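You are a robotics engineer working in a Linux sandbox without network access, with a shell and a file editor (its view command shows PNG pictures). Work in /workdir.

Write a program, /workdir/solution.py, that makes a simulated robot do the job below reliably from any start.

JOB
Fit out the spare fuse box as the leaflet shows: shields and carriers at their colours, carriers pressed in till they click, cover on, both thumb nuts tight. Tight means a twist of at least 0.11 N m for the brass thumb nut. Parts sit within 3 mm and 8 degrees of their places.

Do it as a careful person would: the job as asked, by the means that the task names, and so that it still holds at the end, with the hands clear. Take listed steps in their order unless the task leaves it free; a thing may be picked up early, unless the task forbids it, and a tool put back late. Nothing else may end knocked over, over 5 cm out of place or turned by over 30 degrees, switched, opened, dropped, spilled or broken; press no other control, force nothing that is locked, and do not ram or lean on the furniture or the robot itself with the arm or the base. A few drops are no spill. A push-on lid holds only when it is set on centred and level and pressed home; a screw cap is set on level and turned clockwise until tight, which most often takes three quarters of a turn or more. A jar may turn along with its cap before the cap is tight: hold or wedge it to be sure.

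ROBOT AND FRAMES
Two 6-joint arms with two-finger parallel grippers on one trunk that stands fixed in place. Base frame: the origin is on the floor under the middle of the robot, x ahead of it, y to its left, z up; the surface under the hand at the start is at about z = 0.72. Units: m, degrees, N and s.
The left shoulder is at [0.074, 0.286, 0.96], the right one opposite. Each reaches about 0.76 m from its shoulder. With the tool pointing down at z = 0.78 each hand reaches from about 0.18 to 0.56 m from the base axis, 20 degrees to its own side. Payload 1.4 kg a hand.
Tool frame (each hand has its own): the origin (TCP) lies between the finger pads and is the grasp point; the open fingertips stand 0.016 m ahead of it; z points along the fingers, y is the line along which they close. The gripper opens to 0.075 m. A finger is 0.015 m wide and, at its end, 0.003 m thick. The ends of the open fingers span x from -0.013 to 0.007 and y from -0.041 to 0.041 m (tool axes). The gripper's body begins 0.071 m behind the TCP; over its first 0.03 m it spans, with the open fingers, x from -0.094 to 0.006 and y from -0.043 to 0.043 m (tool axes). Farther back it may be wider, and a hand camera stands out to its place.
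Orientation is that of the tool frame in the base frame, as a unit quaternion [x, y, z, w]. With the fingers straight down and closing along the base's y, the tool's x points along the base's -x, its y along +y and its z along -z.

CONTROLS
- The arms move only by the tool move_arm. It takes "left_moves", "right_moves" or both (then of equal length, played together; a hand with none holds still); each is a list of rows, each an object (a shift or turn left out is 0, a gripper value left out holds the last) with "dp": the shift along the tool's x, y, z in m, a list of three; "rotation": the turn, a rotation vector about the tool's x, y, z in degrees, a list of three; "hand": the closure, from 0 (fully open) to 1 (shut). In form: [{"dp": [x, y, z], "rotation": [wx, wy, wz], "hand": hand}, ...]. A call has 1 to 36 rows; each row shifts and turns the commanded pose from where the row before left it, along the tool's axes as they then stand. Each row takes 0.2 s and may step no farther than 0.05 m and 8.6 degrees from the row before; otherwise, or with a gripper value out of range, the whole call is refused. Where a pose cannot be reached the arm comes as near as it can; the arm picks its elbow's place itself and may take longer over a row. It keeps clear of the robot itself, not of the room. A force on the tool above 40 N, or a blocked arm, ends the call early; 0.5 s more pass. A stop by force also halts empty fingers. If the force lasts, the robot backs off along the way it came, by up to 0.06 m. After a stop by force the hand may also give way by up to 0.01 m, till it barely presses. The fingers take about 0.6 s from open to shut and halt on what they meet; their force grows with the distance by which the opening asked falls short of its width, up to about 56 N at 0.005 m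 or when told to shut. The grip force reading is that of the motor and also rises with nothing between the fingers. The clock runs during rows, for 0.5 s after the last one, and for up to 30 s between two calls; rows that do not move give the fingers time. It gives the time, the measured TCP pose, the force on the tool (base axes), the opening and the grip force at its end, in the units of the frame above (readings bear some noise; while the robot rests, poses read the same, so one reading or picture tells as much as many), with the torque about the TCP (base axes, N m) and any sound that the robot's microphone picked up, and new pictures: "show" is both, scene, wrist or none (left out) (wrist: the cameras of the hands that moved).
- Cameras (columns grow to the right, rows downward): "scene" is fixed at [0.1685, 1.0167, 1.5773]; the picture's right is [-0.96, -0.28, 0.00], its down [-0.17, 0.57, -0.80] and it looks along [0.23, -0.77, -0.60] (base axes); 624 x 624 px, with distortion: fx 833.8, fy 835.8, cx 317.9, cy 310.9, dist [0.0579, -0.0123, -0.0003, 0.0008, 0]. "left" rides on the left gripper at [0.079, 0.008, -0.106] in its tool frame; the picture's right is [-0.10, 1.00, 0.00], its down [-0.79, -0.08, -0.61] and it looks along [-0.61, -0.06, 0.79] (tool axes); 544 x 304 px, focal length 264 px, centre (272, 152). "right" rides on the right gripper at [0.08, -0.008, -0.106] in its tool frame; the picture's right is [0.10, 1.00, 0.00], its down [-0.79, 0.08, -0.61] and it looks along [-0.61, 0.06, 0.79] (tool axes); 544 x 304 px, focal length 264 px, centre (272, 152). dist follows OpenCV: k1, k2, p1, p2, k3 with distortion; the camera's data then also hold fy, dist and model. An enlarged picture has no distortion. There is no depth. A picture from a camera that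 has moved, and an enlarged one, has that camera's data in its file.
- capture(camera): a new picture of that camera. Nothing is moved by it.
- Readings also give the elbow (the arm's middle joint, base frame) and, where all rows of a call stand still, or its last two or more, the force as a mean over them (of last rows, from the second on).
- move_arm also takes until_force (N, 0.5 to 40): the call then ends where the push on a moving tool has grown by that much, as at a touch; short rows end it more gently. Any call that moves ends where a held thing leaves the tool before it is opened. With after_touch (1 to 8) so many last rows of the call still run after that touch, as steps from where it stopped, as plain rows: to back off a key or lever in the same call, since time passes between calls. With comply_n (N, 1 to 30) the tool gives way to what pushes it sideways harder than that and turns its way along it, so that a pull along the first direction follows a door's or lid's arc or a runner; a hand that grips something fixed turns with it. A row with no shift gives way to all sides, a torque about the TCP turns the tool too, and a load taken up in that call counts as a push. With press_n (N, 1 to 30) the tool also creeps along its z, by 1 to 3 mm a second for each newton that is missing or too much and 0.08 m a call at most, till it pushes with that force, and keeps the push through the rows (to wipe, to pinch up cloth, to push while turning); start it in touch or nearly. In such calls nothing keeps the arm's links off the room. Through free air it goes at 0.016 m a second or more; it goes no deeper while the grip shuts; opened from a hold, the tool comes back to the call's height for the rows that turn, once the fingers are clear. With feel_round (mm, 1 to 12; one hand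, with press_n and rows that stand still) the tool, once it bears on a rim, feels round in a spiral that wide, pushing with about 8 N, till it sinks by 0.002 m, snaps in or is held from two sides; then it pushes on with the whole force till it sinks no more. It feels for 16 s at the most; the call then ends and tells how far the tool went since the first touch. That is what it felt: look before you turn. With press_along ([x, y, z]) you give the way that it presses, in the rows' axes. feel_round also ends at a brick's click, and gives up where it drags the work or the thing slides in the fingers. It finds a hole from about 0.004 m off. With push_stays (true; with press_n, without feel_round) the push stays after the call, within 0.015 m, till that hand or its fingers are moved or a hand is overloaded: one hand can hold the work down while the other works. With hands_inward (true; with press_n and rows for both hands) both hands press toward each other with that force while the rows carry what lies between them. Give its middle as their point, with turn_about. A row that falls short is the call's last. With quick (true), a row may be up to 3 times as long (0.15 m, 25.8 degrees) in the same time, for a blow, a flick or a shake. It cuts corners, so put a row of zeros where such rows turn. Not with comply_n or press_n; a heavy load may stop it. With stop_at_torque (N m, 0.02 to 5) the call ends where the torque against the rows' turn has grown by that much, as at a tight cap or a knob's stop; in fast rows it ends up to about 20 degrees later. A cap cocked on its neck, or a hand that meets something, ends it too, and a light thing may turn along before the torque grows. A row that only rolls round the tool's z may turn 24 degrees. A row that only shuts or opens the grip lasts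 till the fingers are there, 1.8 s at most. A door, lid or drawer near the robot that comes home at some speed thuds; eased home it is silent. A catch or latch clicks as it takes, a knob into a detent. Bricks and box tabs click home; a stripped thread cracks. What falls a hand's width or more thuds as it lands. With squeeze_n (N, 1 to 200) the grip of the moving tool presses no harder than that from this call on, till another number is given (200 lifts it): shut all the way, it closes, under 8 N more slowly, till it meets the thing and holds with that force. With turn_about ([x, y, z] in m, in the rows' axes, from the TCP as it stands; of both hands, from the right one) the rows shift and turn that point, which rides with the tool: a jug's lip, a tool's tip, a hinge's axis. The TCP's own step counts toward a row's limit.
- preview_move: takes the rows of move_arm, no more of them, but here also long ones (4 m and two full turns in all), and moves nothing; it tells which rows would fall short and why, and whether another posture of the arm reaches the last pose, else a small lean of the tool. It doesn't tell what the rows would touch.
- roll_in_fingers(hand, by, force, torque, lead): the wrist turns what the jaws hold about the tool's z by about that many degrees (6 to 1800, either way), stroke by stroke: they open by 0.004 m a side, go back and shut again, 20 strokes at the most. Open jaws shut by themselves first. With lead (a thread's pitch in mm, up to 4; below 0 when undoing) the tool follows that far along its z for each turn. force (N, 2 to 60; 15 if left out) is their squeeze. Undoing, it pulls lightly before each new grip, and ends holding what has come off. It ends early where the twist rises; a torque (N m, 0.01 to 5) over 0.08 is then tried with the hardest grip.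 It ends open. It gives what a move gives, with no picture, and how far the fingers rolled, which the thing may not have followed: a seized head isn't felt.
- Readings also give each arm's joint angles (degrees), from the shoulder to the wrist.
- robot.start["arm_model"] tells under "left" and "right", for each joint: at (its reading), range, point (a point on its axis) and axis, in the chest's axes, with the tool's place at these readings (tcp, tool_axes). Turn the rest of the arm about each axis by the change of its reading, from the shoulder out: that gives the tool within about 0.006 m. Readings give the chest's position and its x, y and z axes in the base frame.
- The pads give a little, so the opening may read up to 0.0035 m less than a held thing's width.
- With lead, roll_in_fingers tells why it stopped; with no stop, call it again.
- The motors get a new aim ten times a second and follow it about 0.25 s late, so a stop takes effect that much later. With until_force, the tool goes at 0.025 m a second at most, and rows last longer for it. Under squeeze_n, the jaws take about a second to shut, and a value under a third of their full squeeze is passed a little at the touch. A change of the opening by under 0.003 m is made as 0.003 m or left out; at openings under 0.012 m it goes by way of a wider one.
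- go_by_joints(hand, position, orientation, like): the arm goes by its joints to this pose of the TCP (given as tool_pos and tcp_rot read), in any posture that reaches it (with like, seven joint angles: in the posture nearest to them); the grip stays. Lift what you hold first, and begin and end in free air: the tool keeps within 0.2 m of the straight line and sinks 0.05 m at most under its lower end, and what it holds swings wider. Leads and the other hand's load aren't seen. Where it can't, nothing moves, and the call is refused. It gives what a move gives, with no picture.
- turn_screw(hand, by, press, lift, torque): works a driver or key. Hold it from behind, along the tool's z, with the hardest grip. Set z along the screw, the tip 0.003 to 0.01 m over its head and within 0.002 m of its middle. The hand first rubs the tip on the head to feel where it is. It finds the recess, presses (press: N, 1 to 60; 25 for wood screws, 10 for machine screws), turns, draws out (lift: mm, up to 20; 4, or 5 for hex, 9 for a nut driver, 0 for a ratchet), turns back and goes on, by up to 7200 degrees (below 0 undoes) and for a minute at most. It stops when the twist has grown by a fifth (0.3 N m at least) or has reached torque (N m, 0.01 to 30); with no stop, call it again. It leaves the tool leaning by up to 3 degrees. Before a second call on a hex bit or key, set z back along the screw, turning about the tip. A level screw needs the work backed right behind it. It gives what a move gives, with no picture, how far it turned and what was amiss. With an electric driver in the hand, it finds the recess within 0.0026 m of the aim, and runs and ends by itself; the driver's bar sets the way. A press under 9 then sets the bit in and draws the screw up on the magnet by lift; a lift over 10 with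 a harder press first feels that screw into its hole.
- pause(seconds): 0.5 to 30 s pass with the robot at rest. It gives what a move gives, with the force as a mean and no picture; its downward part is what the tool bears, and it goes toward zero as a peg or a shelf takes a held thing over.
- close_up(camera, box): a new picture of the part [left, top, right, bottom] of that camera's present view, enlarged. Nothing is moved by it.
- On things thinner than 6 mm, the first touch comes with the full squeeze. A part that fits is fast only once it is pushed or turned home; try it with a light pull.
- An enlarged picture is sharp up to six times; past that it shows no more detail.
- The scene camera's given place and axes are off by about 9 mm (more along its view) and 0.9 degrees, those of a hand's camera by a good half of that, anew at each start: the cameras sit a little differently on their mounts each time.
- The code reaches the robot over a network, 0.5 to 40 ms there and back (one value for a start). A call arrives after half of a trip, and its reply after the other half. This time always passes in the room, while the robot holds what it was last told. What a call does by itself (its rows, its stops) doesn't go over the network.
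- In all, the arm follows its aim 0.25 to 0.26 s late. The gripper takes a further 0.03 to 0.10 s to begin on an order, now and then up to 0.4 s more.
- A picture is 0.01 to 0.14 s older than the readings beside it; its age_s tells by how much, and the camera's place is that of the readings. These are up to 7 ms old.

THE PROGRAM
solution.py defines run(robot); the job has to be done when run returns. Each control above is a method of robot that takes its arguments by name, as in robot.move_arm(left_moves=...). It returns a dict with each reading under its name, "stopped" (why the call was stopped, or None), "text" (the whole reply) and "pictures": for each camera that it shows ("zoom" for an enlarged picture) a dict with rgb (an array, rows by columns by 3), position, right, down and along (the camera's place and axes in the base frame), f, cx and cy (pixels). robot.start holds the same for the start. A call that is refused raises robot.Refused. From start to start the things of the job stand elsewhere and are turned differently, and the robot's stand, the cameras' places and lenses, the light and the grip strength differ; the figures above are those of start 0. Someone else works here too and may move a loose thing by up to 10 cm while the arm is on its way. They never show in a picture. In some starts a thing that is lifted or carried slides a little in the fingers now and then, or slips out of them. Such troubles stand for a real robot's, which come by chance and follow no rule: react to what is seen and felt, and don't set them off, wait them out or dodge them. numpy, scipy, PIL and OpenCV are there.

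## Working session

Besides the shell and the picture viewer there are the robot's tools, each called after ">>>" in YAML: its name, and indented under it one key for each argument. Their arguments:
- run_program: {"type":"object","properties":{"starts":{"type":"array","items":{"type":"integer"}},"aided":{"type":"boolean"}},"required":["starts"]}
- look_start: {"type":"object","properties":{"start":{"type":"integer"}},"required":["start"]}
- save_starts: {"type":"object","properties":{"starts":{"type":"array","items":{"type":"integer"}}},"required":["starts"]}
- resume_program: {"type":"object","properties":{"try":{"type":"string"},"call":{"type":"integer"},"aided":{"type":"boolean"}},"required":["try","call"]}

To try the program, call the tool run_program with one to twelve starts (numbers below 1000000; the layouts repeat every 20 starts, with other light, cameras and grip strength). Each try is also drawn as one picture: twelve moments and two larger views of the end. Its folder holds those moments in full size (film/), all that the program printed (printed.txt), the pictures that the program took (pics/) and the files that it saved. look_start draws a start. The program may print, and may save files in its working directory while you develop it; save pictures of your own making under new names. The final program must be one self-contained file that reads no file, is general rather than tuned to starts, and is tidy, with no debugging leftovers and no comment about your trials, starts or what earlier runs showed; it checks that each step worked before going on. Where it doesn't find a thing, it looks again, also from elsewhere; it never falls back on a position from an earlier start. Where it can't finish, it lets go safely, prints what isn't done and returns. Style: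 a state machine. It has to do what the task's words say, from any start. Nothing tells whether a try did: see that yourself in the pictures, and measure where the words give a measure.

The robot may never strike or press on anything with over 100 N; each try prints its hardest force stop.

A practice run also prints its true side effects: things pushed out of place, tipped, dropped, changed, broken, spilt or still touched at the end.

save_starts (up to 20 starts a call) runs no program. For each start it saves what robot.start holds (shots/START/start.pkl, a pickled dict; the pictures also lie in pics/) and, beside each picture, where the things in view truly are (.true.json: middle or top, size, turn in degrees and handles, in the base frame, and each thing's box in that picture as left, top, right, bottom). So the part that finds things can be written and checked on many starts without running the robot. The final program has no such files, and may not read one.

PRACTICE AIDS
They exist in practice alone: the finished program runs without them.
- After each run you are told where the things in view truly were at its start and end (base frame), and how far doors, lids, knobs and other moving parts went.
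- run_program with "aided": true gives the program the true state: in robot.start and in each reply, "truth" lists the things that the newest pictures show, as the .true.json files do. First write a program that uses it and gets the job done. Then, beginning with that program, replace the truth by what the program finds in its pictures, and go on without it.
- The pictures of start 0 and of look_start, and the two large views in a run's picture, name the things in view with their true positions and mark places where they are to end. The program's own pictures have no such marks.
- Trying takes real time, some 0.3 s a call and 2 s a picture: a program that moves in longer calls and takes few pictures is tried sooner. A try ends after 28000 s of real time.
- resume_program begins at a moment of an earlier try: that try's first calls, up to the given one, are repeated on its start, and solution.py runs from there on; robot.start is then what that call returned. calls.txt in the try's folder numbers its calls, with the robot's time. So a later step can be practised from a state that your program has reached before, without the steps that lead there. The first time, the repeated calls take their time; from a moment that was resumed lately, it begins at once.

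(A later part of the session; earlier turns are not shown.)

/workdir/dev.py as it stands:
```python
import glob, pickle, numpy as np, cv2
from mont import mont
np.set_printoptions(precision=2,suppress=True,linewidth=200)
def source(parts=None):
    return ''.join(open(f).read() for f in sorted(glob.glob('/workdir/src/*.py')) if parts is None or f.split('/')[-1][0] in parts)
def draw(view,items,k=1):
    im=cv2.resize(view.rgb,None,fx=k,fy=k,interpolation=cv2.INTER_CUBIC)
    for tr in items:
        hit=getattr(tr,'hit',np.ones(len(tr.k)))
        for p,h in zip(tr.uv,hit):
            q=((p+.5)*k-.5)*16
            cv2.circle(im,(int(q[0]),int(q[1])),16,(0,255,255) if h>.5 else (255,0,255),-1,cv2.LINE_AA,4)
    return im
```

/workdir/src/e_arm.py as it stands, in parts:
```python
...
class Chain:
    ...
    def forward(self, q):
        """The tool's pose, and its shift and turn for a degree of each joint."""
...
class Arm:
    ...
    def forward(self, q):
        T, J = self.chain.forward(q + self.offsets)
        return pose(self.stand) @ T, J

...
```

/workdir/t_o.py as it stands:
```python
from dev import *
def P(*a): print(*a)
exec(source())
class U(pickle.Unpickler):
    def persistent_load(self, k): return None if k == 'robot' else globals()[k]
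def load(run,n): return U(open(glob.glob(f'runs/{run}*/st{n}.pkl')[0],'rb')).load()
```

```bash
cd /workdir && for s in 102 105 107 108 109 110 111 112 113; do echo "--- $s"; grep -e '^  nut' -e '^== brass' -e '^!!.*nut' -e '^!!.*reach' runs/039_start$s/log.txt | cut -c1-150; done
```

```text
--- 102
== brass nut -> brass nut right 3.8 0 35 0
== brass nut -> brass nut left 0.6 0 10 0
  nut [0. 0.] [0.33 4.49] [2.5  6.24 7.42] [1.33 6.32 9.  ]
  nut [-0.5  -0.92] [0. 0.] [1.07 0.22 3.83] [-0.1   0.3   5.41]
== brass nut -> brass nut right 2.0 0 10 0
  nut [0. 0.] [-0.12  4.5 ] [0.84 4.2  8.97] [0.81 4.2  9.  ]
  nut [-0.46  0.15] [0. 0.] [1.32 0.45 4.92] [1.29 0.45 4.95]
--- 105
== brass nut -> brass nut right 3.1 0 28 0
== brass nut -> brass nut left 0.7 330 10 0
  nut [0. 0.] [2.65 3.64] [3.55 3.62 7.45] [2.49 4.39 9.  ]
  nut [ 0.08 -0.38] [0. 0.] [ 4.24 -0.22  7.06] [3.18 0.55 8.61]
  nut [-1.51 -0.65] [-0.  0.] [ 3.48 -2.27  6.85] [ 2.42 -1.5   8.4 ]
  nut [-2.72  0.09] [-0. -0.] [-1.89 -0.35  7.39] [-2.95  0.42  8.94]
  nut [-1.25 -0.11] [0. 0.] [ 1.57 -0.61  3.99] [0.52 0.16 5.54]
== brass nut -> brass nut right 1.7 0 10 0
  nut [0. 0.] [2.12 3.97] [5.44 2.25 7.82] [4.64 2.67 9.  ]
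  nut [-1.26  0.65] [0. 0.] [ 0.6  -0.9   4.99] [-0.19 -0.47  6.17]
--- 107
== brass nut -> brass nut right 5.5 0 28 0
== brass nut -> brass nut left 4.3 0 20 0
  nut [0. 0.] [0.26 4.49] [1.44 0.16 4.21] [-3.7   0.45  9.  ]
  nut [1.98 2.02] [0. 0.] [7.45 0.92 7.07] [5.38 1.05 9.  ]
  nut [-0.71  1.5 ] [-0.  0.] [1.85 0.23 4.82] [-0.22  0.35  6.76]
== brass nut -> brass nut right 13.2 60 35 0
== brass nut -> brass nut left 4.7 330 20 0
  nut [0. 0.] [2.48 3.76] [2.18 1.7  9.27] [2.42 1.54 9.  ]
  nut [0.03 1.11] [0. 0.] [-0.24  2.02  8.77] [0.   1.87 8.5 ]
  nut [0.03 0.18] [-0.  0.] [-0.93  0.15  6.26] [-0.69 -0.    5.99]
--- 108
== brass nut -> brass nut right 3.6 0 35 0
== brass nut -> brass nut left 0.6 0 10 0
  nut [0. 0.] [0.61 4.46] [-0.75  2.6   8.36] [-1.23  2.66  9.  ]
  nut [0.92 0.9 ] [0. 0.] [0.53 2.45 8.88] [0.44 2.46 9.  ]
  nut [ 0.7  -0.33] [-0.  0.] [2.19 2.51 8.85] [2.1  2.52 8.97]
  nut [-0.34 -1.59] [-0. -0.] [1.22 0.36 4.02] [1.12 0.37 4.14]
== brass nut -> brass nut right 4.6 0 35 0
== brass nut -> brass nut left 2.1 0 10 0
  nut [0. 0.] [0.64 4.45] [-2.1   1.44  8.55] [-2.42  1.48  9.  ]
  nut [1.53 1.49] [0. 0.] [0.4  0.87 5.56] [0.08 0.92 6.01]
--- 109
== brass nut -> brass nut right 2.6 0 20 0
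== brass nut -> brass nut left 0.7 0 10 0
  nut [0. 0.] [0.42 4.48] [0.97 3.64 8.74] [0.79 3.66 9.  ]
  nut [-0.18  0.41] [0. 0.] [-1.05 -0.85  6.44] [-1.23 -0.83  6.7 ]
== brass nut -> brass nut right 2.0 0 10 0
  nut [0. 0.] [-0.14  4.5 ] [1.62 3.12 7.94] [0.86 3.1  9.  ]
  nut [-0.5  0.7] [0. 0.] [0.16 0.23 6.06] [-0.6   0.21  7.11]
--- 110
== brass nut -> brass nut right 4.6 0 35 0
== brass nut -> brass nut left 3.0 0 10 0
  nut [0. 0.] [0.28 4.49] [1.66 5.07 8.37] [1.19 5.1  9.  ]
  nut [-0.45 -0.31] [0. 0.] [3.92 1.69 7.62] [3.45 1.72 8.25]
  nut [-2.18 -1.16] [-0.  0.] [ 0.37 -1.64  8.01] [-0.1  -1.61  8.64]
  nut [-2.13 -0.36] [-0. -0.] [-1.77  0.61  7.62] [-2.24  0.64  8.25]
  nut [-1.   -0.68] [0. 0.] [ 2.77 -2.34  8.2 ] [ 2.3  -2.31  8.83]
  nut [-2.15  0.48] [-0.  0.] [-1.8  -0.05  7.75] [-2.27 -0.02  8.38]
  nut [-1.02  0.49] [ 0. -0.] [-1.31  1.1   7.92] [-1.78  1.13  8.55]
  nut [-0.12 -0.08] [0. 0.] [0.85 0.21 5.42] [0.38 0.24 6.05]
== brass nut -> brass nut right 3.9 240 0 0
  nut [0. 0.] [4.5  0.19] [5.36 1.85 7.6 ] [5.33 2.58 9.  ]
  nut [-0.42 -1.2 ] [0. 0.] [0.9  0.08 4.25] [0.87 0.82 5.65]
--- 111
== brass nut -> brass nut right 5.2 0 28 0
== brass nut -> brass nut left 3.8 0 20 0
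  nut [0. 0.] [0.51 4.47] [ 0.86 -0.85  4.8 ] [-2.69 -0.45  9.  ]
  nut [1.6  2.46] [0. 0.] [ 0.86 -0.84  4.62] [-2.69 -0.43  8.82]
  nut [2.95 2.67] [-0.  0.] [ 0.56 -0.9   4.78] [-2.98 -0.5   8.98]
  nut [3.   2.92] [-0. -0.] [ 0.27 -0.97  4.98] [-3.11 -0.58  9.  ]
  nut [3. 3.] [0. 0.] [-0.19 -1.03  4.79] [-3.58 -0.64  8.8 ]
  nut [3. 3.] [-0.  0.] [-0.44 -1.12  5.29] [-3.58 -0.76  9.  ]
  nut [3. 3.] [ 0. -0.] [-0.15 -1.15  5.76] [-2.88 -0.84  9.  ]
!! the left hand does not reach there
== brass nut -> brass nut left 0.6 0 10 0
  nut [0. 0.] [0.51 4.47] [ 0.09 -0.19  4.5 ] [-3.13  0.18  9.  ]
  nut [1.82 2.14] [0. 0.] [ 0.02 -0.18  4.64] [-3.1   0.18  9.  ]
  nut [3.   2.06] [-0.  0.] [-0.05 -0.16  4.7 ] [-3.14  0.19  9.  ]
  nut [3.   1.96] [-0. -0.] [ 0.05 -0.22  4.51] [-3.03  0.13  8.81]
  nut [3.   1.89] [0. 0.] [ 0.03 -0.2   4.53] [-3.05  0.16  8.83]
  nut [3.   1.81] [-0.  0.] [ 0.1  -0.21  4.38] [-2.98  0.14  8.69]
  nut [3.   1.74] [ 0. -0.] [ 0.01 -0.22  4.49] [-3.07  0.13  8.79]
  nut [3.   1.68] [0. 0.] [ 0.13 -0.21  4.31] [-2.96  0.14  8.61]
  nut [3.   1.61] [-0. -0.] [ 0.1  -0.22  4.35] [-2.98  0.14  8.65]
  nut [3.   1.54] [ 0. -0.] [-0.05 -0.2   4.55] [-3.13  0.15  8.85]
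  nut [3.   1.46] [-0.  0.] [ 0.01 -0.18  4.5 ] [-3.08  0.17  8.8 ]
  nut [3.   1.38] [-0. -0.] [-0.04 -0.17  4.58] [-3.12  0.18  8.88]
  nut [3.   1.29] [ 0. -0.] [ 0.08 -0.19  4.42] [-3.    0.16  8.72]
  nut [3.  1.2] [-0.  0.] [ 0.12 -0.18  4.41] [-2.96  0.17  8.72]
!! the nut does not go onto its stud
== brass nut --> brass nut 0.989272154181769
  nut [0. 0.] [-3.63  2.66] [ 2.8   6.9  10.38] [3.26 7.53 9.  ]
  nut [-3.   -2.44] [0. 0.] [ 2.4  -0.77 11.04] [3.08 0.17 9.  ]
  nut [-3.   -2.52] [-0.  0.] [-1.2  -1.1   8.67] [-0.51 -0.16  6.62]
!! the nut is not on its stud
== brass nut -> brass nut right 6.8 60 28 0
== brass nut -> brass nut left 3.0 0 20 0
  nut [0. 0.] [0.56 4.47] [0.99 3.39 7.76] [-0.09  3.53  9.  ]
  nut [0.33 0.47] [0. 0.] [0.83 2.63 7.56] [-0.26  2.76  8.8 ]
  nut [ 0.45 -0.91] [-0.  0.] [ 2.2  -0.21  4.69] [ 1.12 -0.08  5.93]
!! no arm can bring a part for the brass nut
!! no arm can bring a part for the brass nut
!! no arm can bring a part for the brass nut
!! no arm can bring a part for the brass nut
!! no arm can bring a part for the brass nut
!! no arm can bring a part for the brass nut
!! no arm can bring a part for the brass nut
!! no arm can bring a part for the brass nut
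!! no arm can bring a part for the brass nut
!! no arm can bring a part for the brass nut
!! no arm can bring a part for the brass nut
!! no arm can bring a part for the brass nut
--- 112
== brass nut -> brass nut right 4.5 0 28 0
== brass nut -> brass nut left 1.2 0 10 0
  nut [0. 0.] [0.61 4.46] [0.94 1.1  8.89] [0.85 1.11 9.  ]
  nut [-0.12  1.67] [0. 0.] [-0.59  2.05  9.17] [-0.46  2.03  9.  ]
  nut [0.11 0.66] [-0.  0.] [ 0.49 -0.05  6.  ] [ 0.63 -0.07  5.83]
== brass nut -> brass nut right 8.9 0 28 0
== brass nut -> brass nut left 3.0 0 20 0
  nut [0. 0.] [0.49 4.47] [-1.8   0.28  7.19] [-3.87  0.51  9.  ]
  nut [2.18 1.98] [0. 0.] [-2.03  0.35  7.35] [-3.92  0.56  9.  ]
  nut [3.  1.7] [-0.  0.] [-1.94  0.26  7.25] [-3.82  0.47  8.91]
  nut [3.   1.47] [-0. -0.] [-2.18  0.39  7.42] [-3.98  0.59  9.  ]
  nut [3.   1.18] [0. 0.] [-2.28  0.53  7.47] [-4.03  0.72  9.  ]
  nut [3.   0.82] [-0.  0.] [-2.46  0.59  7.62] [-4.04  0.76  9.  ]
  nut [3.   0.43] [ 0. -0.] [-2.38  0.56  7.58] [-3.96  0.73  8.96]
  nut [3.   0.07] [0. 0.] [-2.38  0.54  7.58] [-3.96  0.71  8.96]
  nut [ 3.   -0.29] [-0. -0.] [-2.43  0.56  7.61] [-4.01  0.73  9.  ]
  nut [ 3.   -0.65] [ 0. -0.] [-2.47  0.54  7.63] [-4.03  0.71  9.  ]
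  nut [ 3.   -1.01] [-0.  0.] [-2.39  0.57  7.6 ] [-3.96  0.74  8.97]
  nut [ 3.   -1.38] [-0. -0.] [-2.12  0.39  7.45] [-3.69  0.56  8.82]
  nut [ 3.   -1.66] [ 0. -0.] [-1.86  0.27  7.21] [-3.42  0.44  8.58]
  nut [ 3.   -1.88] [-0.  0.] [-1.96  0.25  7.27] [-3.52  0.42  8.64]
!! the nut does not go onto its stud
== brass nut --> brass nut 2.7945195512321646
  nut [0. 0.] [0.37 4.49] [-1.72  0.23  7.13] [-3.95  0.41  9.  ]
  nut [2.16 2.04] [0. 0.] [-1.91  0.27  7.26] [-3.99  0.44  9.  ]
  nut [3.   1.82] [-0.  0.] [-1.79  0.29  7.14] [-3.87  0.46  8.88]
  nut [3.   1.59] [-0. -0.] [-1.98  0.35  7.3 ] [-4.01  0.52  9.  ]
  nut [3.   1.33] [0. 0.] [-1.93  0.35  7.27] [-3.96  0.52  8.97]
  nut [3.   1.07] [-0.  0.] [-2.    0.4   7.33] [-3.99  0.56  9.  ]
  nut [3.   0.78] [ 0. -0.] [-2.03  0.42  7.35] [-4.    0.58  9.  ]
  nut [3.   0.49] [0. 0.] [-1.94  0.39  7.31] [-3.9   0.55  8.95]
  nut [3.   0.22] [-0. -0.] [-1.99  0.4   7.36] [-3.95  0.56  9.  ]
  nut [ 3.   -0.06] [ 0. -0.] [-1.9   0.44  7.28] [-3.86  0.6   8.92]
  nut [ 3.   -0.36] [-0.  0.] [-1.82  0.37  7.22] [-3.77  0.53  8.86]
  nut [ 3.   -0.63] [-0. -0.] [-1.89  0.39  7.25] [-3.84  0.55  8.89]
  nut [ 3.  -0.9] [ 0. -0.] [-1.65  0.37  7.06] [-3.61  0.53  8.7 ]
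  nut [ 3.   -1.17] [-0.  0.] [-1.31  0.29  6.9 ] [-3.26  0.45  8.54]
!! the nut does not go onto its stud
== brass nut --> brass nut 2.252143199319856
  nut [0. 0.] [0.41 4.48] [ 1.13 -0.23  5.21] [-3.46  0.19  9.  ]
  nut [1.93 2.15] [0. 0.] [ 0.96 -0.12  5.25] [-3.59  0.29  9.  ]
  nut [3. 2.] [-0.  0.] [ 1.14 -0.16  4.98] [-3.41  0.25  8.73]
  nut [3.   1.87] [-0. -0.] [ 1.25 -0.37  4.71] [-3.31  0.04  8.47]
  nut [3.   1.86] [0. 0.] [ 0.88 -0.2   5.06] [-3.68  0.21  8.82]
!! the left hand does not reach there
== brass nut --> brass nut 2.0804732695750103
== brass nut -> brass nut left 3.1 0 20 0
!! the fingers do not get down to the brass nut
== brass nut -> brass nut left 3.3 330 20 0
!! the fingers do not get down to the brass nut
== brass nut -> brass nut right 4.2 0 35 0
== brass nut -> brass nut left 3.2 0 20 0
  nut [0. 0.] [0.5  4.47] [ 0.17 -0.13  5.21] [-3.17  0.24  9.  ]
  nut [1.83 2.12] [0. 0.] [ 0.04 -0.13  5.37] [-3.16  0.23  9.  ]
  nut [3.   2.01] [-0.  0.] [ 0.04 -0.06  5.41] [-3.13  0.29  9.  ]
  nut [3.   1.86] [-0. -0.] [-0.04 -0.08  5.48] [-3.15  0.27  9.  ]
  nut [3.   1.73] [0. 0.] [ 1.09 -0.2   4.69] [-2.02  0.15  8.21]
  nut [3.   1.65] [-0.  0.] [ 0.21 -0.1   5.16] [-2.9   0.24  8.68]
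  nut [3.   1.53] [ 0. -0.] [ 1.13 -0.23  4.57] [-1.98  0.11  8.09]
!! the left hand does not reach there
== brass nut --> brass nut 2.1738321713922595
== brass nut -> brass nut left 3.0 0 20 0
== brass nut --> brass nut 1.0049100675836504
== brass nut --> brass nut 1.4301022670145584
!! the left hand does not reach there
!! the left hand does not reach there
--- 113
== brass nut -> brass nut right 2.7 0 28 0
== brass nut -> brass nut left 0.7 0 10 0
!! the fingers do not get down to the brass nut
== brass nut -> brass nut left 1.5 330 10 0
  nut [0. 0.] [0.32 4.49] [0.76 3.3  7.72] [-0.09  3.36  9.  ]
  nut [0.2  0.57] [0. 0.] [2.18 4.31 7.65] [1.33 4.37 8.93]
  nut [-0.46 -1.62] [-0.  0.] [ 0.08 -0.15  4.83] [-0.77 -0.08  6.11]
== brass nut -> brass nut right 4.4 0 28 0
== brass nut -> brass nut left 1.8 0 10 0
  nut [0. 0.] [0.26 4.49] [-1.9   3.09  7.7 ] [-2.8   3.14  9.  ]
  nut [1.53 0.68] [0. 0.] [ 0.53 -0.29  4.77] [-0.37 -0.24  6.07]
```

```bash
cd /workdir && cat > t1.py <<'E'
from t_o import *
import t_o
for s,cnt in (('111',0),('112',0),('110',0)):
    M=pickle.load(open(f'runs/039_start{s}/mov.pkl','rb'))
    import re
    sts=sorted(int(re.findall(r'st(\d+)',f)[-1]) for f in glob.glob(f'runs/039_start{s}/st*.pkl'))
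    j=load(f'039_start{s}',sts[-1])
    print('---',s,len(M))
    k=0
    for i,m in enumerate(M):
        if m['k'].get('pace')==0.005 and i>len(M)*0.55 and m['k'].get('free') is False:
            a=j.left if m['side']=='left' else j.right
            p=lambda q:a.forward(q)[0][:3,3]*1000
            want=p(m['path'][-1])-p(m['q0']); got=p(m['q'])-p(m['q0'])
            if want[2]>5:
                m2=M[i+1]
                print(i,m['side'],'want',want,'got',got, '| hover want',p(m2['path'][-1])-p(m['q0']),'got',p(m2['q'])-p(m['q0']))
                k+=1
                if k>26: break
E
python3 t1.py
```

```text
--- 111 376
247 left want [ 1.19  0.15 10.28] got [1.23 0.05 1.16] | hover want [5.62 2.82 4.77] got [1.42 0.46 0.78]
250 left want [ 1.35  0.15 10.44] got [ 0.69 -0.01  1.58] | hover want [7.13 2.94 4.91] got [1.45 0.33 1.12]
253 left want [ 1.51 -0.01 10.23] got [ 0.33 -0.55  1.49] | hover want [7.64 3.09 4.7 ] got [1.42 0.01 1.14]
256 left want [ 1.82 -0.17 10.13] got [ 0.15 -1.02  1.44] | hover want [8.07 3.1  4.59] got [ 1.98 -0.41  1.08]
259 left want [-0.33 -0.04 10.18] got [-0.23 -0.02  1.1 ] | hover want [6.41 3.25 4.64] got [-0.51  0.53 -0.17]
262 left want [-0.39  0.06  9.98] got [-0.38 -0.74  1.41] | hover want [6.35 3.46 4.44] got [0.02 0.06 0.15]
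275 left want [-0.38 -0.12  9.99] got [-0.18 -0.51  0.6 ] | hover want [4.64 1.7  4.51] got [-0.31  0.07 -0.79]
278 left want [-0.38 -0.05 10.  ] got [-0.13 -0.81  2.09] | hover want [5.78 1.64 4.5 ] got [0.23 0.2  0.9 ]
281 left want [-0.36 -0.04 10.  ] got [-0.08 -0.31  1.99] | hover want [5.82 1.52 4.49] got [-0.16  0.66  1.01]
284 left want [-0.32 -0.15 10.19] got [-0.   -0.49  1.6 ] | hover want [5.76 1.44 4.68] got [ 0.13 -0.1   0.11]
287 left want [-0.33 -0.18 10.17] got [ 0.12 -1.87  2.09] | hover want [5.76 1.31 4.66] got [ 0.25 -0.18  0.61]
290 left want [-0.31 -0.2  10.31] got [-0.21 -1.51  2.29] | hover want [5.7  1.23 4.81] got [0.24 0.11 1.01]
293 left want [-0.36 -0.12 10.21] got [-0.07 -0.5   2.29] | hover want [5.74 1.26 4.7 ] got [ 0.06 -0.1   0.91]
296 left want [-0.33 -0.1  10.39] got [-0.09 -0.6   2.19] | hover want [5.66 1.19 4.89] got [0.34 0.03 0.73]
299 left want [-0.34 -0.1  10.36] got [ 0.2  -0.37  2.19] | hover want [5.67 1.11 4.85] got [ 0.14 -0.08  0.72]
302 left want [-0.35 -0.16 10.16] got [ 0.05 -1.    2.18] | hover want [5.8  0.96 4.64] got [1.4  0.2  0.91]
305 left want [-0.33 -0.12 10.21] got [-0.45  0.08  0.79] | hover want [5.78 0.87 4.71] got [ 1.64  0.14 -0.47]
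308 left want [-0.34 -0.07 10.13] got [ 0.14 -0.07  2.1 ] | hover want [5.81 0.77 4.61] got [3.65 0.22 0.99]
311 left want [-0.35 -0.06 10.28] got [ 0.06 -0.18  2.27] | hover want [5.7  0.63 4.77] got [2.82 0.15 0.69]
314 left want [-0.29 -0.04 10.29] got [0.12 0.22 2.28] | hover want [ 0.12  0.22 37.28] got [ 1.64 -3.18 19.65]
319 left want [ 0.23 -0.31 10.01] got [ 8.05  0.71 15.96] | hover want [-6.84 -9.57  4.26] got [-1.92 -7.96  9.85]
322 left want [ 0.64 -0.24 10.03] got [ 7.36  1.23 18.07] | hover want [-5.64 -2.25  4.46] got [ 0.02 -0.11  9.48]
352 left want [ 0.1  -0.11 10.03] got [ 3.68  1.52 10.83] | hover want [ 0.22 -3.18  4.52] got [ 0.58 -2.35  4.66]
355 left want [ 0.   -0.09 10.21] got [ 3.46  1.7  11.43] | hover want [ 0.38 -3.79  4.7 ] got [-0.06 -2.31  4.37]
--- 112 453
275 left want [-0.62 -0.17  9.84] got [-1.27 -1.71  1.29] | hover want [5.48 1.43 4.43] got [0.63 0.6  0.36]
278 left want [-0.66 -0.09  9.83] got [-2.14 -2.28  1.4 ] | hover want [6.32 1.22 4.44] got [-0.11 -0.01  0.44]
281 left want [-0.62 -0.01  9.93] got [-1.34 -2.37  1.31] | hover want [6.26 1.16 4.55] got [ 0.21 -0.1   0.32]
284 left want [-0.62 -0.02  9.84] got [-1.13 -2.07  1.46] | hover want [6.42 0.75 4.46] got [ 0.5  -0.41  0.68]
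287 left want [-0.64  0.03  9.84] got [-1.53 -2.07  1.76] | hover want [6.47 0.31 4.46] got [ 0.31 -0.21  0.99]
290 left want [-0.66  0.05  9.84] got [-1.33 -1.97  1.17] | hover want [ 6.48 -0.11  4.46] got [ 0.49 -0.11  0.31]
293 left want [-0.65  0.02  9.88] got [-1.31 -1.97  1.45] | hover want [ 6.42 -0.46  4.5 ] got [ 0.4  -0.21  0.44]
296 left want [-0.64  0.01  9.88] got [-1.31 -1.99  1.53] | hover want [ 6.44 -0.81  4.5 ] got [ 0.3  -0.2   0.52]
299 left want [-0.62  0.02  9.86] got [-1.51 -1.38  1.63] | hover want [ 6.52 -1.17  4.48] got [0.31 0.18 0.34]
302 left want [-0.64  0.04  9.84] got [-1.13 -1.76  1.49] | hover want [ 6.52 -1.49  4.46] got [ 0.6  -0.01  0.59]
305 left want [-0.64  0.09  9.88] got [-1.21 -1.47  1.37] | hover want [ 6.47 -1.86  4.5 ] got [ 0.42 -0.02  0.45]
308 left want [-0.65  0.07 10.02] got [-1.09 -1.47  1.44] | hover want [ 6.19 -1.98  4.64] got [ 0.64 -0.22  0.72]
311 left want [-0.62  0.06 10.27] got [-1.01 -1.36  1.38] | hover want [ 5.95 -2.12  4.88] got [ 0.48 -0.4   0.52]
314 left want [-0.64  0.03 10.21] got [-1.06 -0.99  1.2 ] | hover want [-1.05 -0.99 36.2 ] got [-5.11  3.04  9.34]
319 left want [-0.64 -0.13  9.85] got [-1.38 -1.99  0.56] | hover want [5.58 1.49 4.47] got [ 0.42 -0.31 -0.23]
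322 left want [-0.64 -0.04  9.85] got [-1.29 -1.9   1.49] | hover want [6.45 1.34 4.48] got [ 0.41 -0.11  0.67]
325 left want [-0.64  0.07  9.96] got [-0.86 -1.3   1.47] | hover want [6.32 1.19 4.58] got [ 0.37 -0.3   0.65]
328 left want [-0.65 -0.    9.84] got [-0.9  -1.58  1.25] | hover want [6.46 0.81 4.48] got [ 0.28 -0.3   0.34]
331 left want [-0.66  0.    9.86] got [-1.39 -1.16  1.44] | hover want [6.4  0.56 4.5 ] got [0.2 0.1 0.5]
334 left want [-0.63  0.02  9.85] got [-0.68 -0.86  1.28] | hover want [6.47 0.25 4.48] got [ 0.62 -0.1   0.39]
337 left want [-0.66  0.05  9.84] got [-0.62 -0.49  1.47] | hover want [ 6.45 -0.03  4.49] got [ 0.14 -0.32  0.74]
340 left want [-0.63  0.04  9.9 ] got [-0.45 -0.57  1.33] | hover want [ 6.38 -0.28  4.53] got [ 0.4  -0.19  0.33]
343 left want [-0.62  0.03  9.85] got [-0.76 -0.99  1.69] | hover want [ 6.43 -0.58  4.48] got [ 0.64 -0.23  0.73]
346 left want [-0.64  0.08  9.93] got [-0.57 -0.97  1.43] | hover want [ 6.33 -0.88  4.57] got [ 0.43 -0.22  0.64]
349 left want [-0.64  0.07  9.99] got [-0.46 -0.88  1.34] | hover want [ 6.24 -1.08  4.63] got [ 0.2  -0.2   0.43]
352 left want [-0.67  0.12  9.96] got [-0.95 -0.48  1.41] | hover want [ 6.29 -1.33  4.6 ] got [ 0.13 -0.02  0.31]
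355 left want [-0.64  0.15 10.16] got [-0.36 -0.47  1.77] | hover want [ 6.08 -1.56  4.79] got [ 0.63 -0.33  0.82]
--- 110 282
210 left want [ 0.21  0.03 10.08] got [ 1.15 -0.66 11.93] | hover want [-0.75 -5.53  4.57] got [ 0.28 -4.95  5.17]
213 left want [ 1.26  0.22 11.1 ] got [ 2.28  0.5  13.47] | hover want [-3.96 -3.26  5.54] got [-4.03 -1.84  5.62]
216 left want [-1.25 -0.42 10.1 ] got [-0.53  0.11 10.49] | hover want [-3.35  0.62  4.58] got [-2.72  1.22  4.39]
219 left want [ 0.65 -0.22 10.92] got [ 1.12 -0.48 13.01] | hover want [ 2.08 -1.36  5.42] got [ 3.72 -1.12  7.7 ]
222 left want [ 0.16 -0.16 10.22] got [ 0.62 -0.04 11.88] | hover want [-4.54  2.11  4.68] got [-3.82  1.33  4.47]
225 left want [-0.19 -0.21 10.6 ] got [ 0.41 -0.26 10.91] | hover want [1.05 0.46 5.11] got [ 0.34 -0.04  5.32]
228 left want [-0.16 -0.13 10.44] got [0.15 0.08 9.02] | hover want [ 1.69 -1.12  4.95] got [ 1.32 -0.16  5.64]
257 right want [-0.13 -0.31  9.99] got [ 1.27 -0.06 12.91] | hover want [-5.36 -4.69  4.41] got [-4.55 -3.92  4.15]
```

```bash
cd /workdir && for s in 102 105 107 108 109 110 111 112 113; do echo "--- $s"; awk '/^== cream/{p=1} /^== brass/{p=0} p' runs/039_start$s/log.txt | grep -e holes -e '^!!' -e '^==' -e held -e sits | cut -c1-130 | head -${N:-16}; done
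```

```text
--- 102
== cream cover -> cream cover left 1.3 180 20 0
   held 0.82 [-0.19 -0.13  0.08  0.02 -0.06 -0.04] 0
   held 0.82 [-0.07  0.03 -0.03 -0.04  0.18 -0.04] 0
  holes [ 0.  0. 40.] [ 0.  0. 40.] [-1.92  0.05 37.4 ] [-1.5   0.04 38.54]
  holes [ 0.  0. 24.] [ 0.  0. 30.] [-0.53  0.74 22.56] [-0.43  0.65 28.56]
  holes [ 0.  0. 15.] [ 0.  0. 24.] [-0.54  1.28 12.64] [-1.19  1.07 21.95]
   held 0.82 [-0.12  0.01  0.03 -0.02  0.06 -0.04] 0
  holes [0. 0. 3.] [ 0.  0. 15.] [ 0.12 -0.36  3.18] [ 0.43 -0.65 14.23]
  holes [0 0 1] [0 0 3] [1.09 0.7  1.69] [1.31 0.68 4.25]
  holes [ 0  0 -5] [ 0  0 -5] [1.   0.61 0.16] [0.62 0.61 0.27]
  sits cream cover 0.81 0.81 [ 0.1  -0.23 -0.    0.15 -0.37 -0.05] [ 0.3  -0.35  0.06  0.4  -0.76  0.13]
--- 105
== cream cover -> cream cover left 1.3 180 20 0
   held 0.82 [0.09 0.07 0.06 0.07 0.06 0.15] 0
   held 0.83 [-0.09  0.07  0.01 -0.02  0.05 -0.06] 0
  holes [ 0.  0. 40.] [ 0.  0. 40.] [-1.71 -0.48 40.21] [-1.34 -0.48 38.95]
  holes [ 0.  0. 24.] [ 0.  0. 30.] [-1.22 -0.33 23.23] [-0.93 -0.41 29.15]
  holes [ 0.  0. 15.] [ 0.  0. 24.] [ 1.79 -2.31 14.95] [ 0.84 -2.42 21.8 ]
   held 0.81 [ 0.03  0.01 -0.03  0.02 -0.03  0.02] 0
  holes [0. 0. 3.] [ 0.  0. 15.] [ 2.39 -5.17 12.25] [ 1.75 -5.28 18.87]
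  holes [ 5.78 -3.95  3.  ] [ 5.78 -3.95 15.  ] [ 5.69 -3.35 11.9 ] [ 5.   -3.6  22.19]
  holes [-5.78  3.95  3.  ] [-5.78  3.95 15.  ] [ 3.32 -5.07 14.01] [-0.01 -5.12 17.15]
  holes [ 4.93 -5.19  3.  ] [ 4.93 -5.19 15.  ] [ 6.85 -3.71 12.18] [ 5.81 -4.02 23.58]
  holes [-7.47  1.47  3.  ] [-7.47  1.47 15.  ] [ 3.6  -5.37 14.02] [ 0.47 -5.43 18.4 ]
  holes [ 3.24 -7.66  3.  ] [ 3.24 -7.66 15.  ] [ 4.46 -5.47 12.03] [ 3.17 -5.81 24.01]
  holes [-7.47  1.47  3.  ] [-7.47  1.47 15.  ] [ 3.54 -5.32 13.82] [-0.73 -5.42 18.64]
  holes [ 4.93 -5.19  3.  ] [ 4.93 -5.19 15.  ] [ 6.58 -3.55 11.75] [ 4.54 -3.84 22.61]
  holes [-5.78  3.95  3.  ] [-5.78  3.95 15.  ] [ 4.12 -5.05 13.79] [ 2.41 -5.09 17.15]
--- 107
== cream cover -> cream cover left 1.9 0 35 0
   held 0.83 [ 0.45  0.1   0.03  0.15 -0.05  0.53] 0
   held 0.81 [-1.   -0.01 -6.59 -0.08  1.4  -0.22] 4
  holes [ 0.  0. 40.] [ 0.  0. 40.] [-2.65  1.03 36.93] [-2.65  1.03 37.27]
  holes [ 0.  0. 24.] [ 0.  0. 30.] [-4.82  2.59 18.88] [-4.65  2.46 26.11]
  holes [ 0.  0. 15.] [ 0.  0. 24.] [ 1.05  1.3  14.84] [ 0.05  1.12 23.72]
   held 0.79 [-0.03  0.11 -0.01 -0.04  0.05 -0.07] 0
  holes [0. 0. 3.] [ 0.  0. 15.] [-0.61  1.08  3.04] [-0.77  0.78 14.3 ]
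  holes [0 0 1] [0 0 3] [0.84 1.36 0.73] [-0.14  1.34  4.03]
  holes [ 0  0 -5] [ 0  0 -5] [0.83 1.   0.15] [-0.04  1.    0.44]
  sits cream cover 0.81 0.81 [ 0.68 -0.51  0.04  0.21 -0.39  0.13] [ 0.92 -0.64  0.11  0.53 -0.85  0.36]
--- 108
== cream cover -> cream cover left 1.6 0 20 0
   held 0.83 [ 0.2   0.22  0.08  0.24 -0.03  0.  ] 0
   held 0.81 [-0.12 -0.06  0.05  0.01  0.05  0.02] 0
  holes [ 0.  0. 40.] [ 0.  0. 40.] [-1.73 -0.3  38.6 ] [-1.03 -0.3  38.47]
  holes [ 0.  0. 24.] [ 0.  0. 30.] [-1.89  1.34 22.5 ] [-3.12  1.26 28.13]
  holes [ 0.  0. 15.] [ 0.  0. 24.] [-1.05  1.22 13.76] [-0.7   1.06 21.93]
   held 0.79 [-0.03  0.07 -0.06 -0.03  0.06 -0.04] 0
  holes [0. 0. 3.] [ 0.  0. 15.] [-0.44  0.77  2.77] [-1.28  0.52 13.09]
  holes [0 0 1] [0 0 3] [0.68 1.42 2.09] [0.53 1.41 4.74]
  holes [ 0  0 -5] [ 0  0 -5] [ 0.1  -0.16 -0.23] [ 0.2  -0.16  0.51]
  sits cream cover 0.82 0.82 [ 0.33 -0.59 -0.17  0.09 -0.22 -0.17] [ 0.77 -0.71 -0.69  0.35 -0.4   0.01]
--- 109
== cream cover -> cream cover left 1.3 0 20 0
   held 0.80 [ 0.27 -0.1   0.35  0.4   0.06  0.37] 0
   held 0.80 [-0.04  0.23  0.   -0.11  0.   -0.12] 0
  holes [ 0.  0. 40.] [ 0.  0. 40.] [-1.83 -0.51 37.4 ] [-1.   -0.52 38.34]
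  holes [ 0.  0. 24.] [ 0.  0. 30.] [-0.72  1.28 20.61] [-0.55  1.15 27.87]
  holes [ 0.  0. 15.] [ 0.  0. 24.] [ 0.74  0.41 12.01] [-0.69  0.17 21.99]
   held 0.79 [-0.01  0.07 -0.01 -0.04  0.01 -0.04] 0
  holes [0. 0. 3.] [ 0.  0. 15.] [0.01 0.14 0.87] [ 0.21 -0.2  12.84]
  holes [0 0 1] [0 0 3] [2.58 0.85 1.99] [2.17 0.81 5.82]
  holes [ 0  0 -5] [ 0  0 -5] [ 1.57  0.59 -0.02] [1.18 0.59 0.59]
  sits cream cover 0.82 0.83 [ 0.57 -0.7  -0.13  0.16  0.19  0.09] [ 0.88 -0.52 -0.94  0.35  0.52  0.19]
--- 110
== cream cover -> cream cover left 1.6 0 28 0
   held 0.81 [0.4  0.27 0.01 0.09 0.02 0.24] 0
   held 0.75 [-0.2  -0.09 -0.07  0.02  0.15  0.  ] 0
  holes [ 0.  0. 40.] [ 0.  0. 40.] [-1.05 -0.52 37.8 ] [-0.88 -0.52 37.77]
  holes [ 0.  0. 24.] [ 0.  0. 30.] [ 0.98 -0.67 23.67] [ 0.92 -0.73 28.72]
  holes [ 0.  0. 15.] [ 0.  0. 24.] [-0.3   0.06 14.73] [-0.34 -0.12 23.58]
   held 0.78 [ 0.03 -0.11  0.06  0.05 -0.08  0.08] 0
  holes [0. 0. 3.] [ 0.  0. 15.] [ 0.04 -0.52  4.58] [ 0.97 -0.85 16.36]
  holes [0 0 1] [0 0 3] [1.29 0.9  2.08] [0.44 0.87 5.64]
  holes [ 0  0 -5] [ 0  0 -5] [1.73 0.46 1.71] [0.96 0.46 2.79]
  holes [ 2  0 -5] [ 2  0 -5] [1.6  1.09 0.81] [1.3  1.09 2.04]
  holes [-2  0 -5] [-2  0 -5] [-0.69 -1.3   1.83] [-1.36 -1.31  0.64]
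  sits cream cover 0.79 0.80 [-0.05 -0.49 -0.05  0.2  -0.23  0.23] [ 0.15 -0.63 -0.18  0.59 -0.43  0.49]
--- 111
== cream cover -> cream cover left 1.7 0 28 0
   held 0.82 [ 0.08  0.16 -0.06  0.07 -0.    0.14] 0
   held 0.81 [-0.12 -0.13  0.09  0.04  0.07  0.04] 0
  holes [ 0.  0. 40.] [ 0.  0. 40.] [-1.49 -1.24 39.03] [-1.28 -1.24 39.54]
  holes [ 0.  0. 24.] [ 0.  0. 30.] [-1.4   0.97 21.35] [-1.36  0.87 27.86]
  holes [ 0.  0. 15.] [ 0.  0. 24.] [-0.43  1.39 13.86] [-1.14  1.19 22.97]
   held 0.81 [-0.05  0.02 -0.02 -0.    0.08 -0.01] 0
  holes [0. 0. 3.] [ 0.  0. 15.] [-0.79  0.74  2.93] [-0.88  0.48 13.58]
  holes [0 0 1] [0 0 3] [0.5  1.12 1.51] [-0.21  1.1   4.21]
  holes [ 0  0 -5] [ 0  0 -5] [1.58 0.85 0.05] [0.69 0.85 0.2 ]
  sits cream cover 0.82 0.82 [ 0.71 -0.5  -0.07  0.17 -0.25  0.07] [ 1.01 -0.67 -0.27  0.51 -0.51  0.32]
--- 112
== cream cover -> cream cover left 1.2 0 20 0
   held 0.81 [ 0.12  0.05 -0.03  0.05 -0.04  0.14] 0
   held 0.80 [-0.08 -0.14  0.    0.08  0.05  0.07] 0
  holes [ 0.  0. 40.] [ 0.  0. 40.] [-0.26 -0.89 39.14] [-0.22 -0.89 39.34]
  holes [ 0.  0. 24.] [ 0.  0. 30.] [-0.28  1.1  21.94] [-0.42  0.99 28.71]
  holes [ 0.  0. 15.] [ 0.  0. 24.] [-0.79  1.32 11.77] [-2.    1.1  21.32]
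   held 0.79 [-0.04 -0.01 -0.02 -0.02  0.04 -0.01] 0
  holes [0. 0. 3.] [ 0.  0. 15.] [-0.    0.34  2.68] [-0.07  0.04 13.98]
  holes [0 0 1] [0 0 3] [0.88 0.36 0.97] [0.21 0.33 4.02]
  holes [ 0  0 -5] [ 0  0 -5] [ 1.13  0.55 -0.27] [1.16 0.55 0.17]
  sits cream cover 0.81 0.82 [ 0.91 -0.56 -0.03  0.2  -0.29  0.12] [ 1.12 -0.69 -0.08  0.51 -0.58  0.35]
--- 113
== cream cover -> cream cover left 1.4 0 20 0
   held 0.82 [ 0.06 -0.09 -0.02  0.29  0.07  0.27] 0
   held 0.82 [-0.08 -0.05 -0.    0.01  0.01  0.  ] 0
  holes [ 0.  0. 40.] [ 0.  0. 40.] [ 0.69  0.42 40.24] [ 0.2   0.42 40.54]
  holes [ 0.  0. 24.] [ 0.  0. 30.] [-0.02  0.31 24.86] [-0.09  0.22 30.78]
  holes [ 0.  0. 15.] [ 0.  0. 24.] [ 0.5   0.74 15.56] [-0.28  0.58 23.73]
   held 0.81 [-0.01 -0.    0.01  0.03  0.02  0.01] 0
  holes [0. 0. 3.] [ 0.  0. 15.] [ 2.52 -1.48 12.02] [ 2.54 -1.64 20.41]
  holes [ 6.62 -2.27  3.  ] [ 6.62 -2.27 15.  ] [ 5.97 -2.8  12.  ] [ 5.96 -3.01 21.45]
  holes [-6.62  2.27  3.  ] [-6.62  2.27 15.  ] [ 2.56 -1.67 13.34] [ 0.16 -1.78 19.6 ]
  holes [ 6.13 -3.69  3.  ] [ 6.13 -3.69 15.  ] [ 5.93 -4.5  11.73] [ 6.97 -4.74 21.87]
  holes [-7.59 -0.56  3.  ] [-7.59 -0.56 15.  ] [ 2.32 -3.86 13.47] [ 0.5  -3.96 19.65]
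  holes [ 5.16 -6.53  3.  ] [ 5.16 -6.53 15.  ] [ 5.83 -6.57 11.51] [ 6.69 -6.81 21.52]
  holes [-7.59 -0.56  3.  ] [-7.59 -0.56 15.  ] [ 0.95 -4.56 13.2 ] [-1.05 -4.66 19.35]
  holes [ 6.13 -3.69  3.  ] [ 6.13 -3.69 15.  ] [ 6.9  -3.95 11.77] [ 6.87 -4.17 21.57]
  holes [-6.62  2.27  3.  ] [-6.62  2.27 15.  ] [ 1.68 -4.29 13.38] [ 2.2  -4.41 20.48]
```

```bash
cd /workdir && grep -B22 -A3 'do not get down' runs/039_start113/log.txt | cut -c1-150; grep -B22 -A3 'do not get down' runs/039_start112/log.txt | cut -c1-150 | head -30; echo; grep -B34 -A14 'does not go into its pocket' runs/039_start105/log.txt | grep -v -e held -e '   base'| cut -c1-150; echo;  grep -B52 -A24 'does not go into its shield' runs/039_start112/log.txt | grep -v -e held -e '   base'| cut -c1-150; echo; grep -B22 -A24 '!! stopped' runs/039_start109/log.txt | grep -v -e held -e '   base'| cut -c1-220
```

```text
# check 1087.3
   base 0.75 4 752 [ 1.68 -0.7   2.4  -0.06  0.01 -0.14]
   see brass nut 0.76 [-1.42  0.76  0.75  0.37 -1.52 -0.13]
   see brass nut 0.75 [-0.15 -0.09  0.21  0.18 -0.25 -0.09]
# choose 1087.3
@ call 647
== brass nut -> brass nut left 0.7 0 10 0
# pick 1087.3
   see brass nut 0.80 [ 2.77  0.08  0.92 -1.09 -1.13 -0.28]
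   off [ 0.02 -1.63 53.94]
   see brass nut 0.75 [ 0.51  1.9  -1.14 -0.69 -0.39 -0.32]
   off [ 2.64 -4.68 19.2 ]
   see brass nut 0.74 [ 0.82 -0.06  1.08 -0.43 -0.06 -0.25]
   off [ 0.29 -2.27 14.9 ]
   see brass nut 0.74 [-0.71 -0.06 -1.61  0.59 -0.17 -0.35]
   off [ 0.71 -0.99  2.41]
   see brass nut 0.72 [ 0.3   0.74  0.1  -0.21  0.01 -0.28]
   off [ 0.72 -0.72  2.55]
   see brass nut 0.75 [-0.18 -0.27 -0.08  0.66  0.12 -0.34]
   off [ 0.74 -0.35  2.5 ]
   see brass nut 0.74 [-0.19 -1.32 -0.33  0.37 -0.36 -0.06]
   off [0.88 0.84 2.86]
!! the fingers do not get down to the brass nut
# recover 1112.6
# choose 1115.9
@ call 666
# recover 1525.8
# choose 1531.6
@ call 1010
# search 1531.6
# choose 1535.5
@ call 1012
== brass nut -> brass nut left 3.1 0 20 0
# pick 1535.5
   see brass nut 0.72 [-4.74 -2.05  3.51  0.36  0.37 -0.07]
   off [20.71  5.62 67.28]
   see brass nut 0.71 [ 1.46 -0.92 -5.15  0.83  1.2   0.12]
   off [15.78  4.25 37.36]
   see brass nut 0.67 [ 1.08 -0.46 -0.47  0.25  0.29  0.19]
   off [19.42  1.8  33.61]
   see brass nut 0.68 [ 0.21 -0.01 -0.06  0.1   0.01  0.21]
   off [20.01  0.05 35.13]
   see brass nut 0.68 [-0.53  0.64 -0.32  0.29  0.1   0.25]
   off [17.96  0.78 33.04]
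   see brass nut 0.67 [-0.23  0.08  0.26 -0.    0.13  0.22]
   off [18.45  0.54 32.51]
   see brass nut 0.70 [ 0.31 -0.09 -0.24  0.27 -0.01  0.24]
   off [15.56  0.83 30.5 ]
!! the fingers do not get down to the brass nut
# recover 1555.9
# choose 1559.3
@ call 1030
== brass nut -> brass nut left 3.3 330 20 0
# pick 1559.3
   see brass nut 0.76 [ 1.27  3.04  3.24  0.22 -0.52 -0.02]
   off [14.6   2.1  65.75]

   off [1.19 0.79 0.46]
   gap 0.0232 0.024 22.4
# fit 230.2
  corner [ 0.3  -1.92 26.45] [ 8.97 -3.69  0.  ]
  corner [ 1.83 -0.43  9.64] [ 8.91 -4.56  0.07]
  corner [1.22 3.54 7.58] [ 9.11 -4.43  0.36]
  corner [5.69 3.46 3.39] [ 8.64 -4.82  0.58]
  corner [6.2  2.93 3.7 ] [ 8.5  -4.93  0.53]
  corner [6.21 2.93 3.7 ] [ 8.49 -4.92  0.51]
  corner [4.91 2.31 3.07] [ 8.61 -4.68  0.49]
  corner [6.95 0.05 2.76] [ 8.21 -5.14  0.73]
  corner [ 0.39 -1.04  3.34] [ 8.8  -4.9   0.36]
  corner [1.81 0.11 9.58] [ 8.78 -4.45  0.42]
!! the red shield does not go into its pocket
# recover 254.5
# replan 257.5
== red shield --> red shield in way 5 1.0718350607860028
# fit 257.5
  corner [ 4.93  2.79 28.  ] [ 8.98 -4.67  0.9 ]
  corner [ 3.29  2.75 10.39] [ 8.98 -4.57  0.58]
  corner [4.   2.19 1.66] [ 8.05 -4.98  0.07]

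   off [-0.92 -0.77 -0.34]
   gap 0.0192 0.02 41.9
# fit 453.5
  blade hover [-10.31  -0.27  18.8 ] [12.14  0.51  0.62]
  blade hover [-5.92 -3.01  7.23] [12.13 -0.02  0.37]
  blade sweep [ 1.62 -0.75 -0.55] [11.81  0.41  0.55]
  blade upright [2.1  0.26 0.56] [ 0.67 -0.85  0.38]
  blade hover [ 0.63 -1.42  1.66] [11.68  1.11  0.29]
  blade hover [-4.34  2.43  3.57] [11.9   0.1   0.12]
  blade sweep [-1.69  2.37  0.89] [12.08 -0.77 -0.68]
  blade upright [-8.13 -0.83  0.78] [ 1.3  -2.16  0.49]
  blade sweep [ 2.62 -4.39 -0.02] [12.27 -0.23  0.07]
  blade upright [7.44 0.96 0.66] [ 0.52 -1.75  0.31]
  blade hover [-0.01 -1.87  3.16] [11.58  0.53  0.15]
  blade hover [-3.39  0.55  4.43] [11.77  0.26  0.34]
  blade sweep [0.33 2.1  1.42] [12.15  0.69 -0.47]
  blade upright [-9.66 -0.88  1.21] [ 1.34 -3.41  0.19]
  blade hover [-7.61 -1.24  2.69] [11.37  0.23  0.21]
  blade sweep [ 2.26 -1.37  0.11] [12.48  0.21  0.05]
!! the red carrier does not go into its shield
# recover 576.2
# replan 579.3
== red carrier --> white carrier in way 2 0.20263175369667852
# fit 579.3
  blade hover [-6.81  1.53 18.59] [11.87  0.9   0.37]
  blade hover [-4.25  1.09  4.5 ] [12.03 -0.29  0.04]
  blade sweep [ 0.92 -2.93  0.19] [12.32  1.24  0.67]
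  blade upright [0.2  1.   0.28] [ 0.67 -1.49  0.3 ]
  blade hover [-1.5  -1.24  2.89] [11.86  0.24  0.38]
  blade hover [-4.06  0.82  3.16] [11.94  0.02  0.12]

  blade sweep [-1.15 -1.11 -0.37] [12.61 -0.96 -0.34]
  blade upright [-1.31  1.71 -0.17] [ 0.24 -0.55 -0.03]
  blade hover [-6.1  -2.75  3.36] [12.3   0.01  0.48]
  blade sweep [ 7.53 -1.41  0.31] [12.   -0.34  0.03]
  blade sweep [ 1.77  2.14 -3.49] [12.41 -0.1  -0.54]
  blade upright [ 1.02  2.67 -4.36] [ 0.29 -0.04  0.17]
  push 5 
  push 9 
  push 13 
  push 17 
!! stopped in row 6 (right hand): the force on the tool passed its limit at 40 N (the readings are from after the stop); the commanded pose is now the measured one
# recover 530.0
# check 534.0
  sits yellow carrier 0.79 0.80 [ 0.39  0.01  0.05 -0.05  0.02 -0.42] [-0.22 -0.11  0.51 -0.3   0.36 -0.41]
# choose 534.0
@ call 354
== blue carrier -> blue carrier in way 3 right 0.6 0 20 -1
# pick 534.0
   see blue carrier 0.77 [ 2.43 -2.06 -1.9  -0.21  0.45  0.49]
   off [ 2.42  0.07 52.01]
   see blue carrier 0.75 [-0.04  0.55 -0.62 -0.16 -0.45  0.14]
   off [ 1.23 -0.85 21.85]
   see blue carrier 0.74 [-0.07  2.64  0.02  0.2  -0.3   0.26]
   off [ 1.21 -0.31  1.9 ]
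   gap 0.019 0.02 42.7
# fit 548.0
  blade hover [-6.57 -1.88 18.79] [11.39  0.37  0.12]
  blade hover [-5.4  -2.54  5.43] [12.21  0.2   0.24]
```

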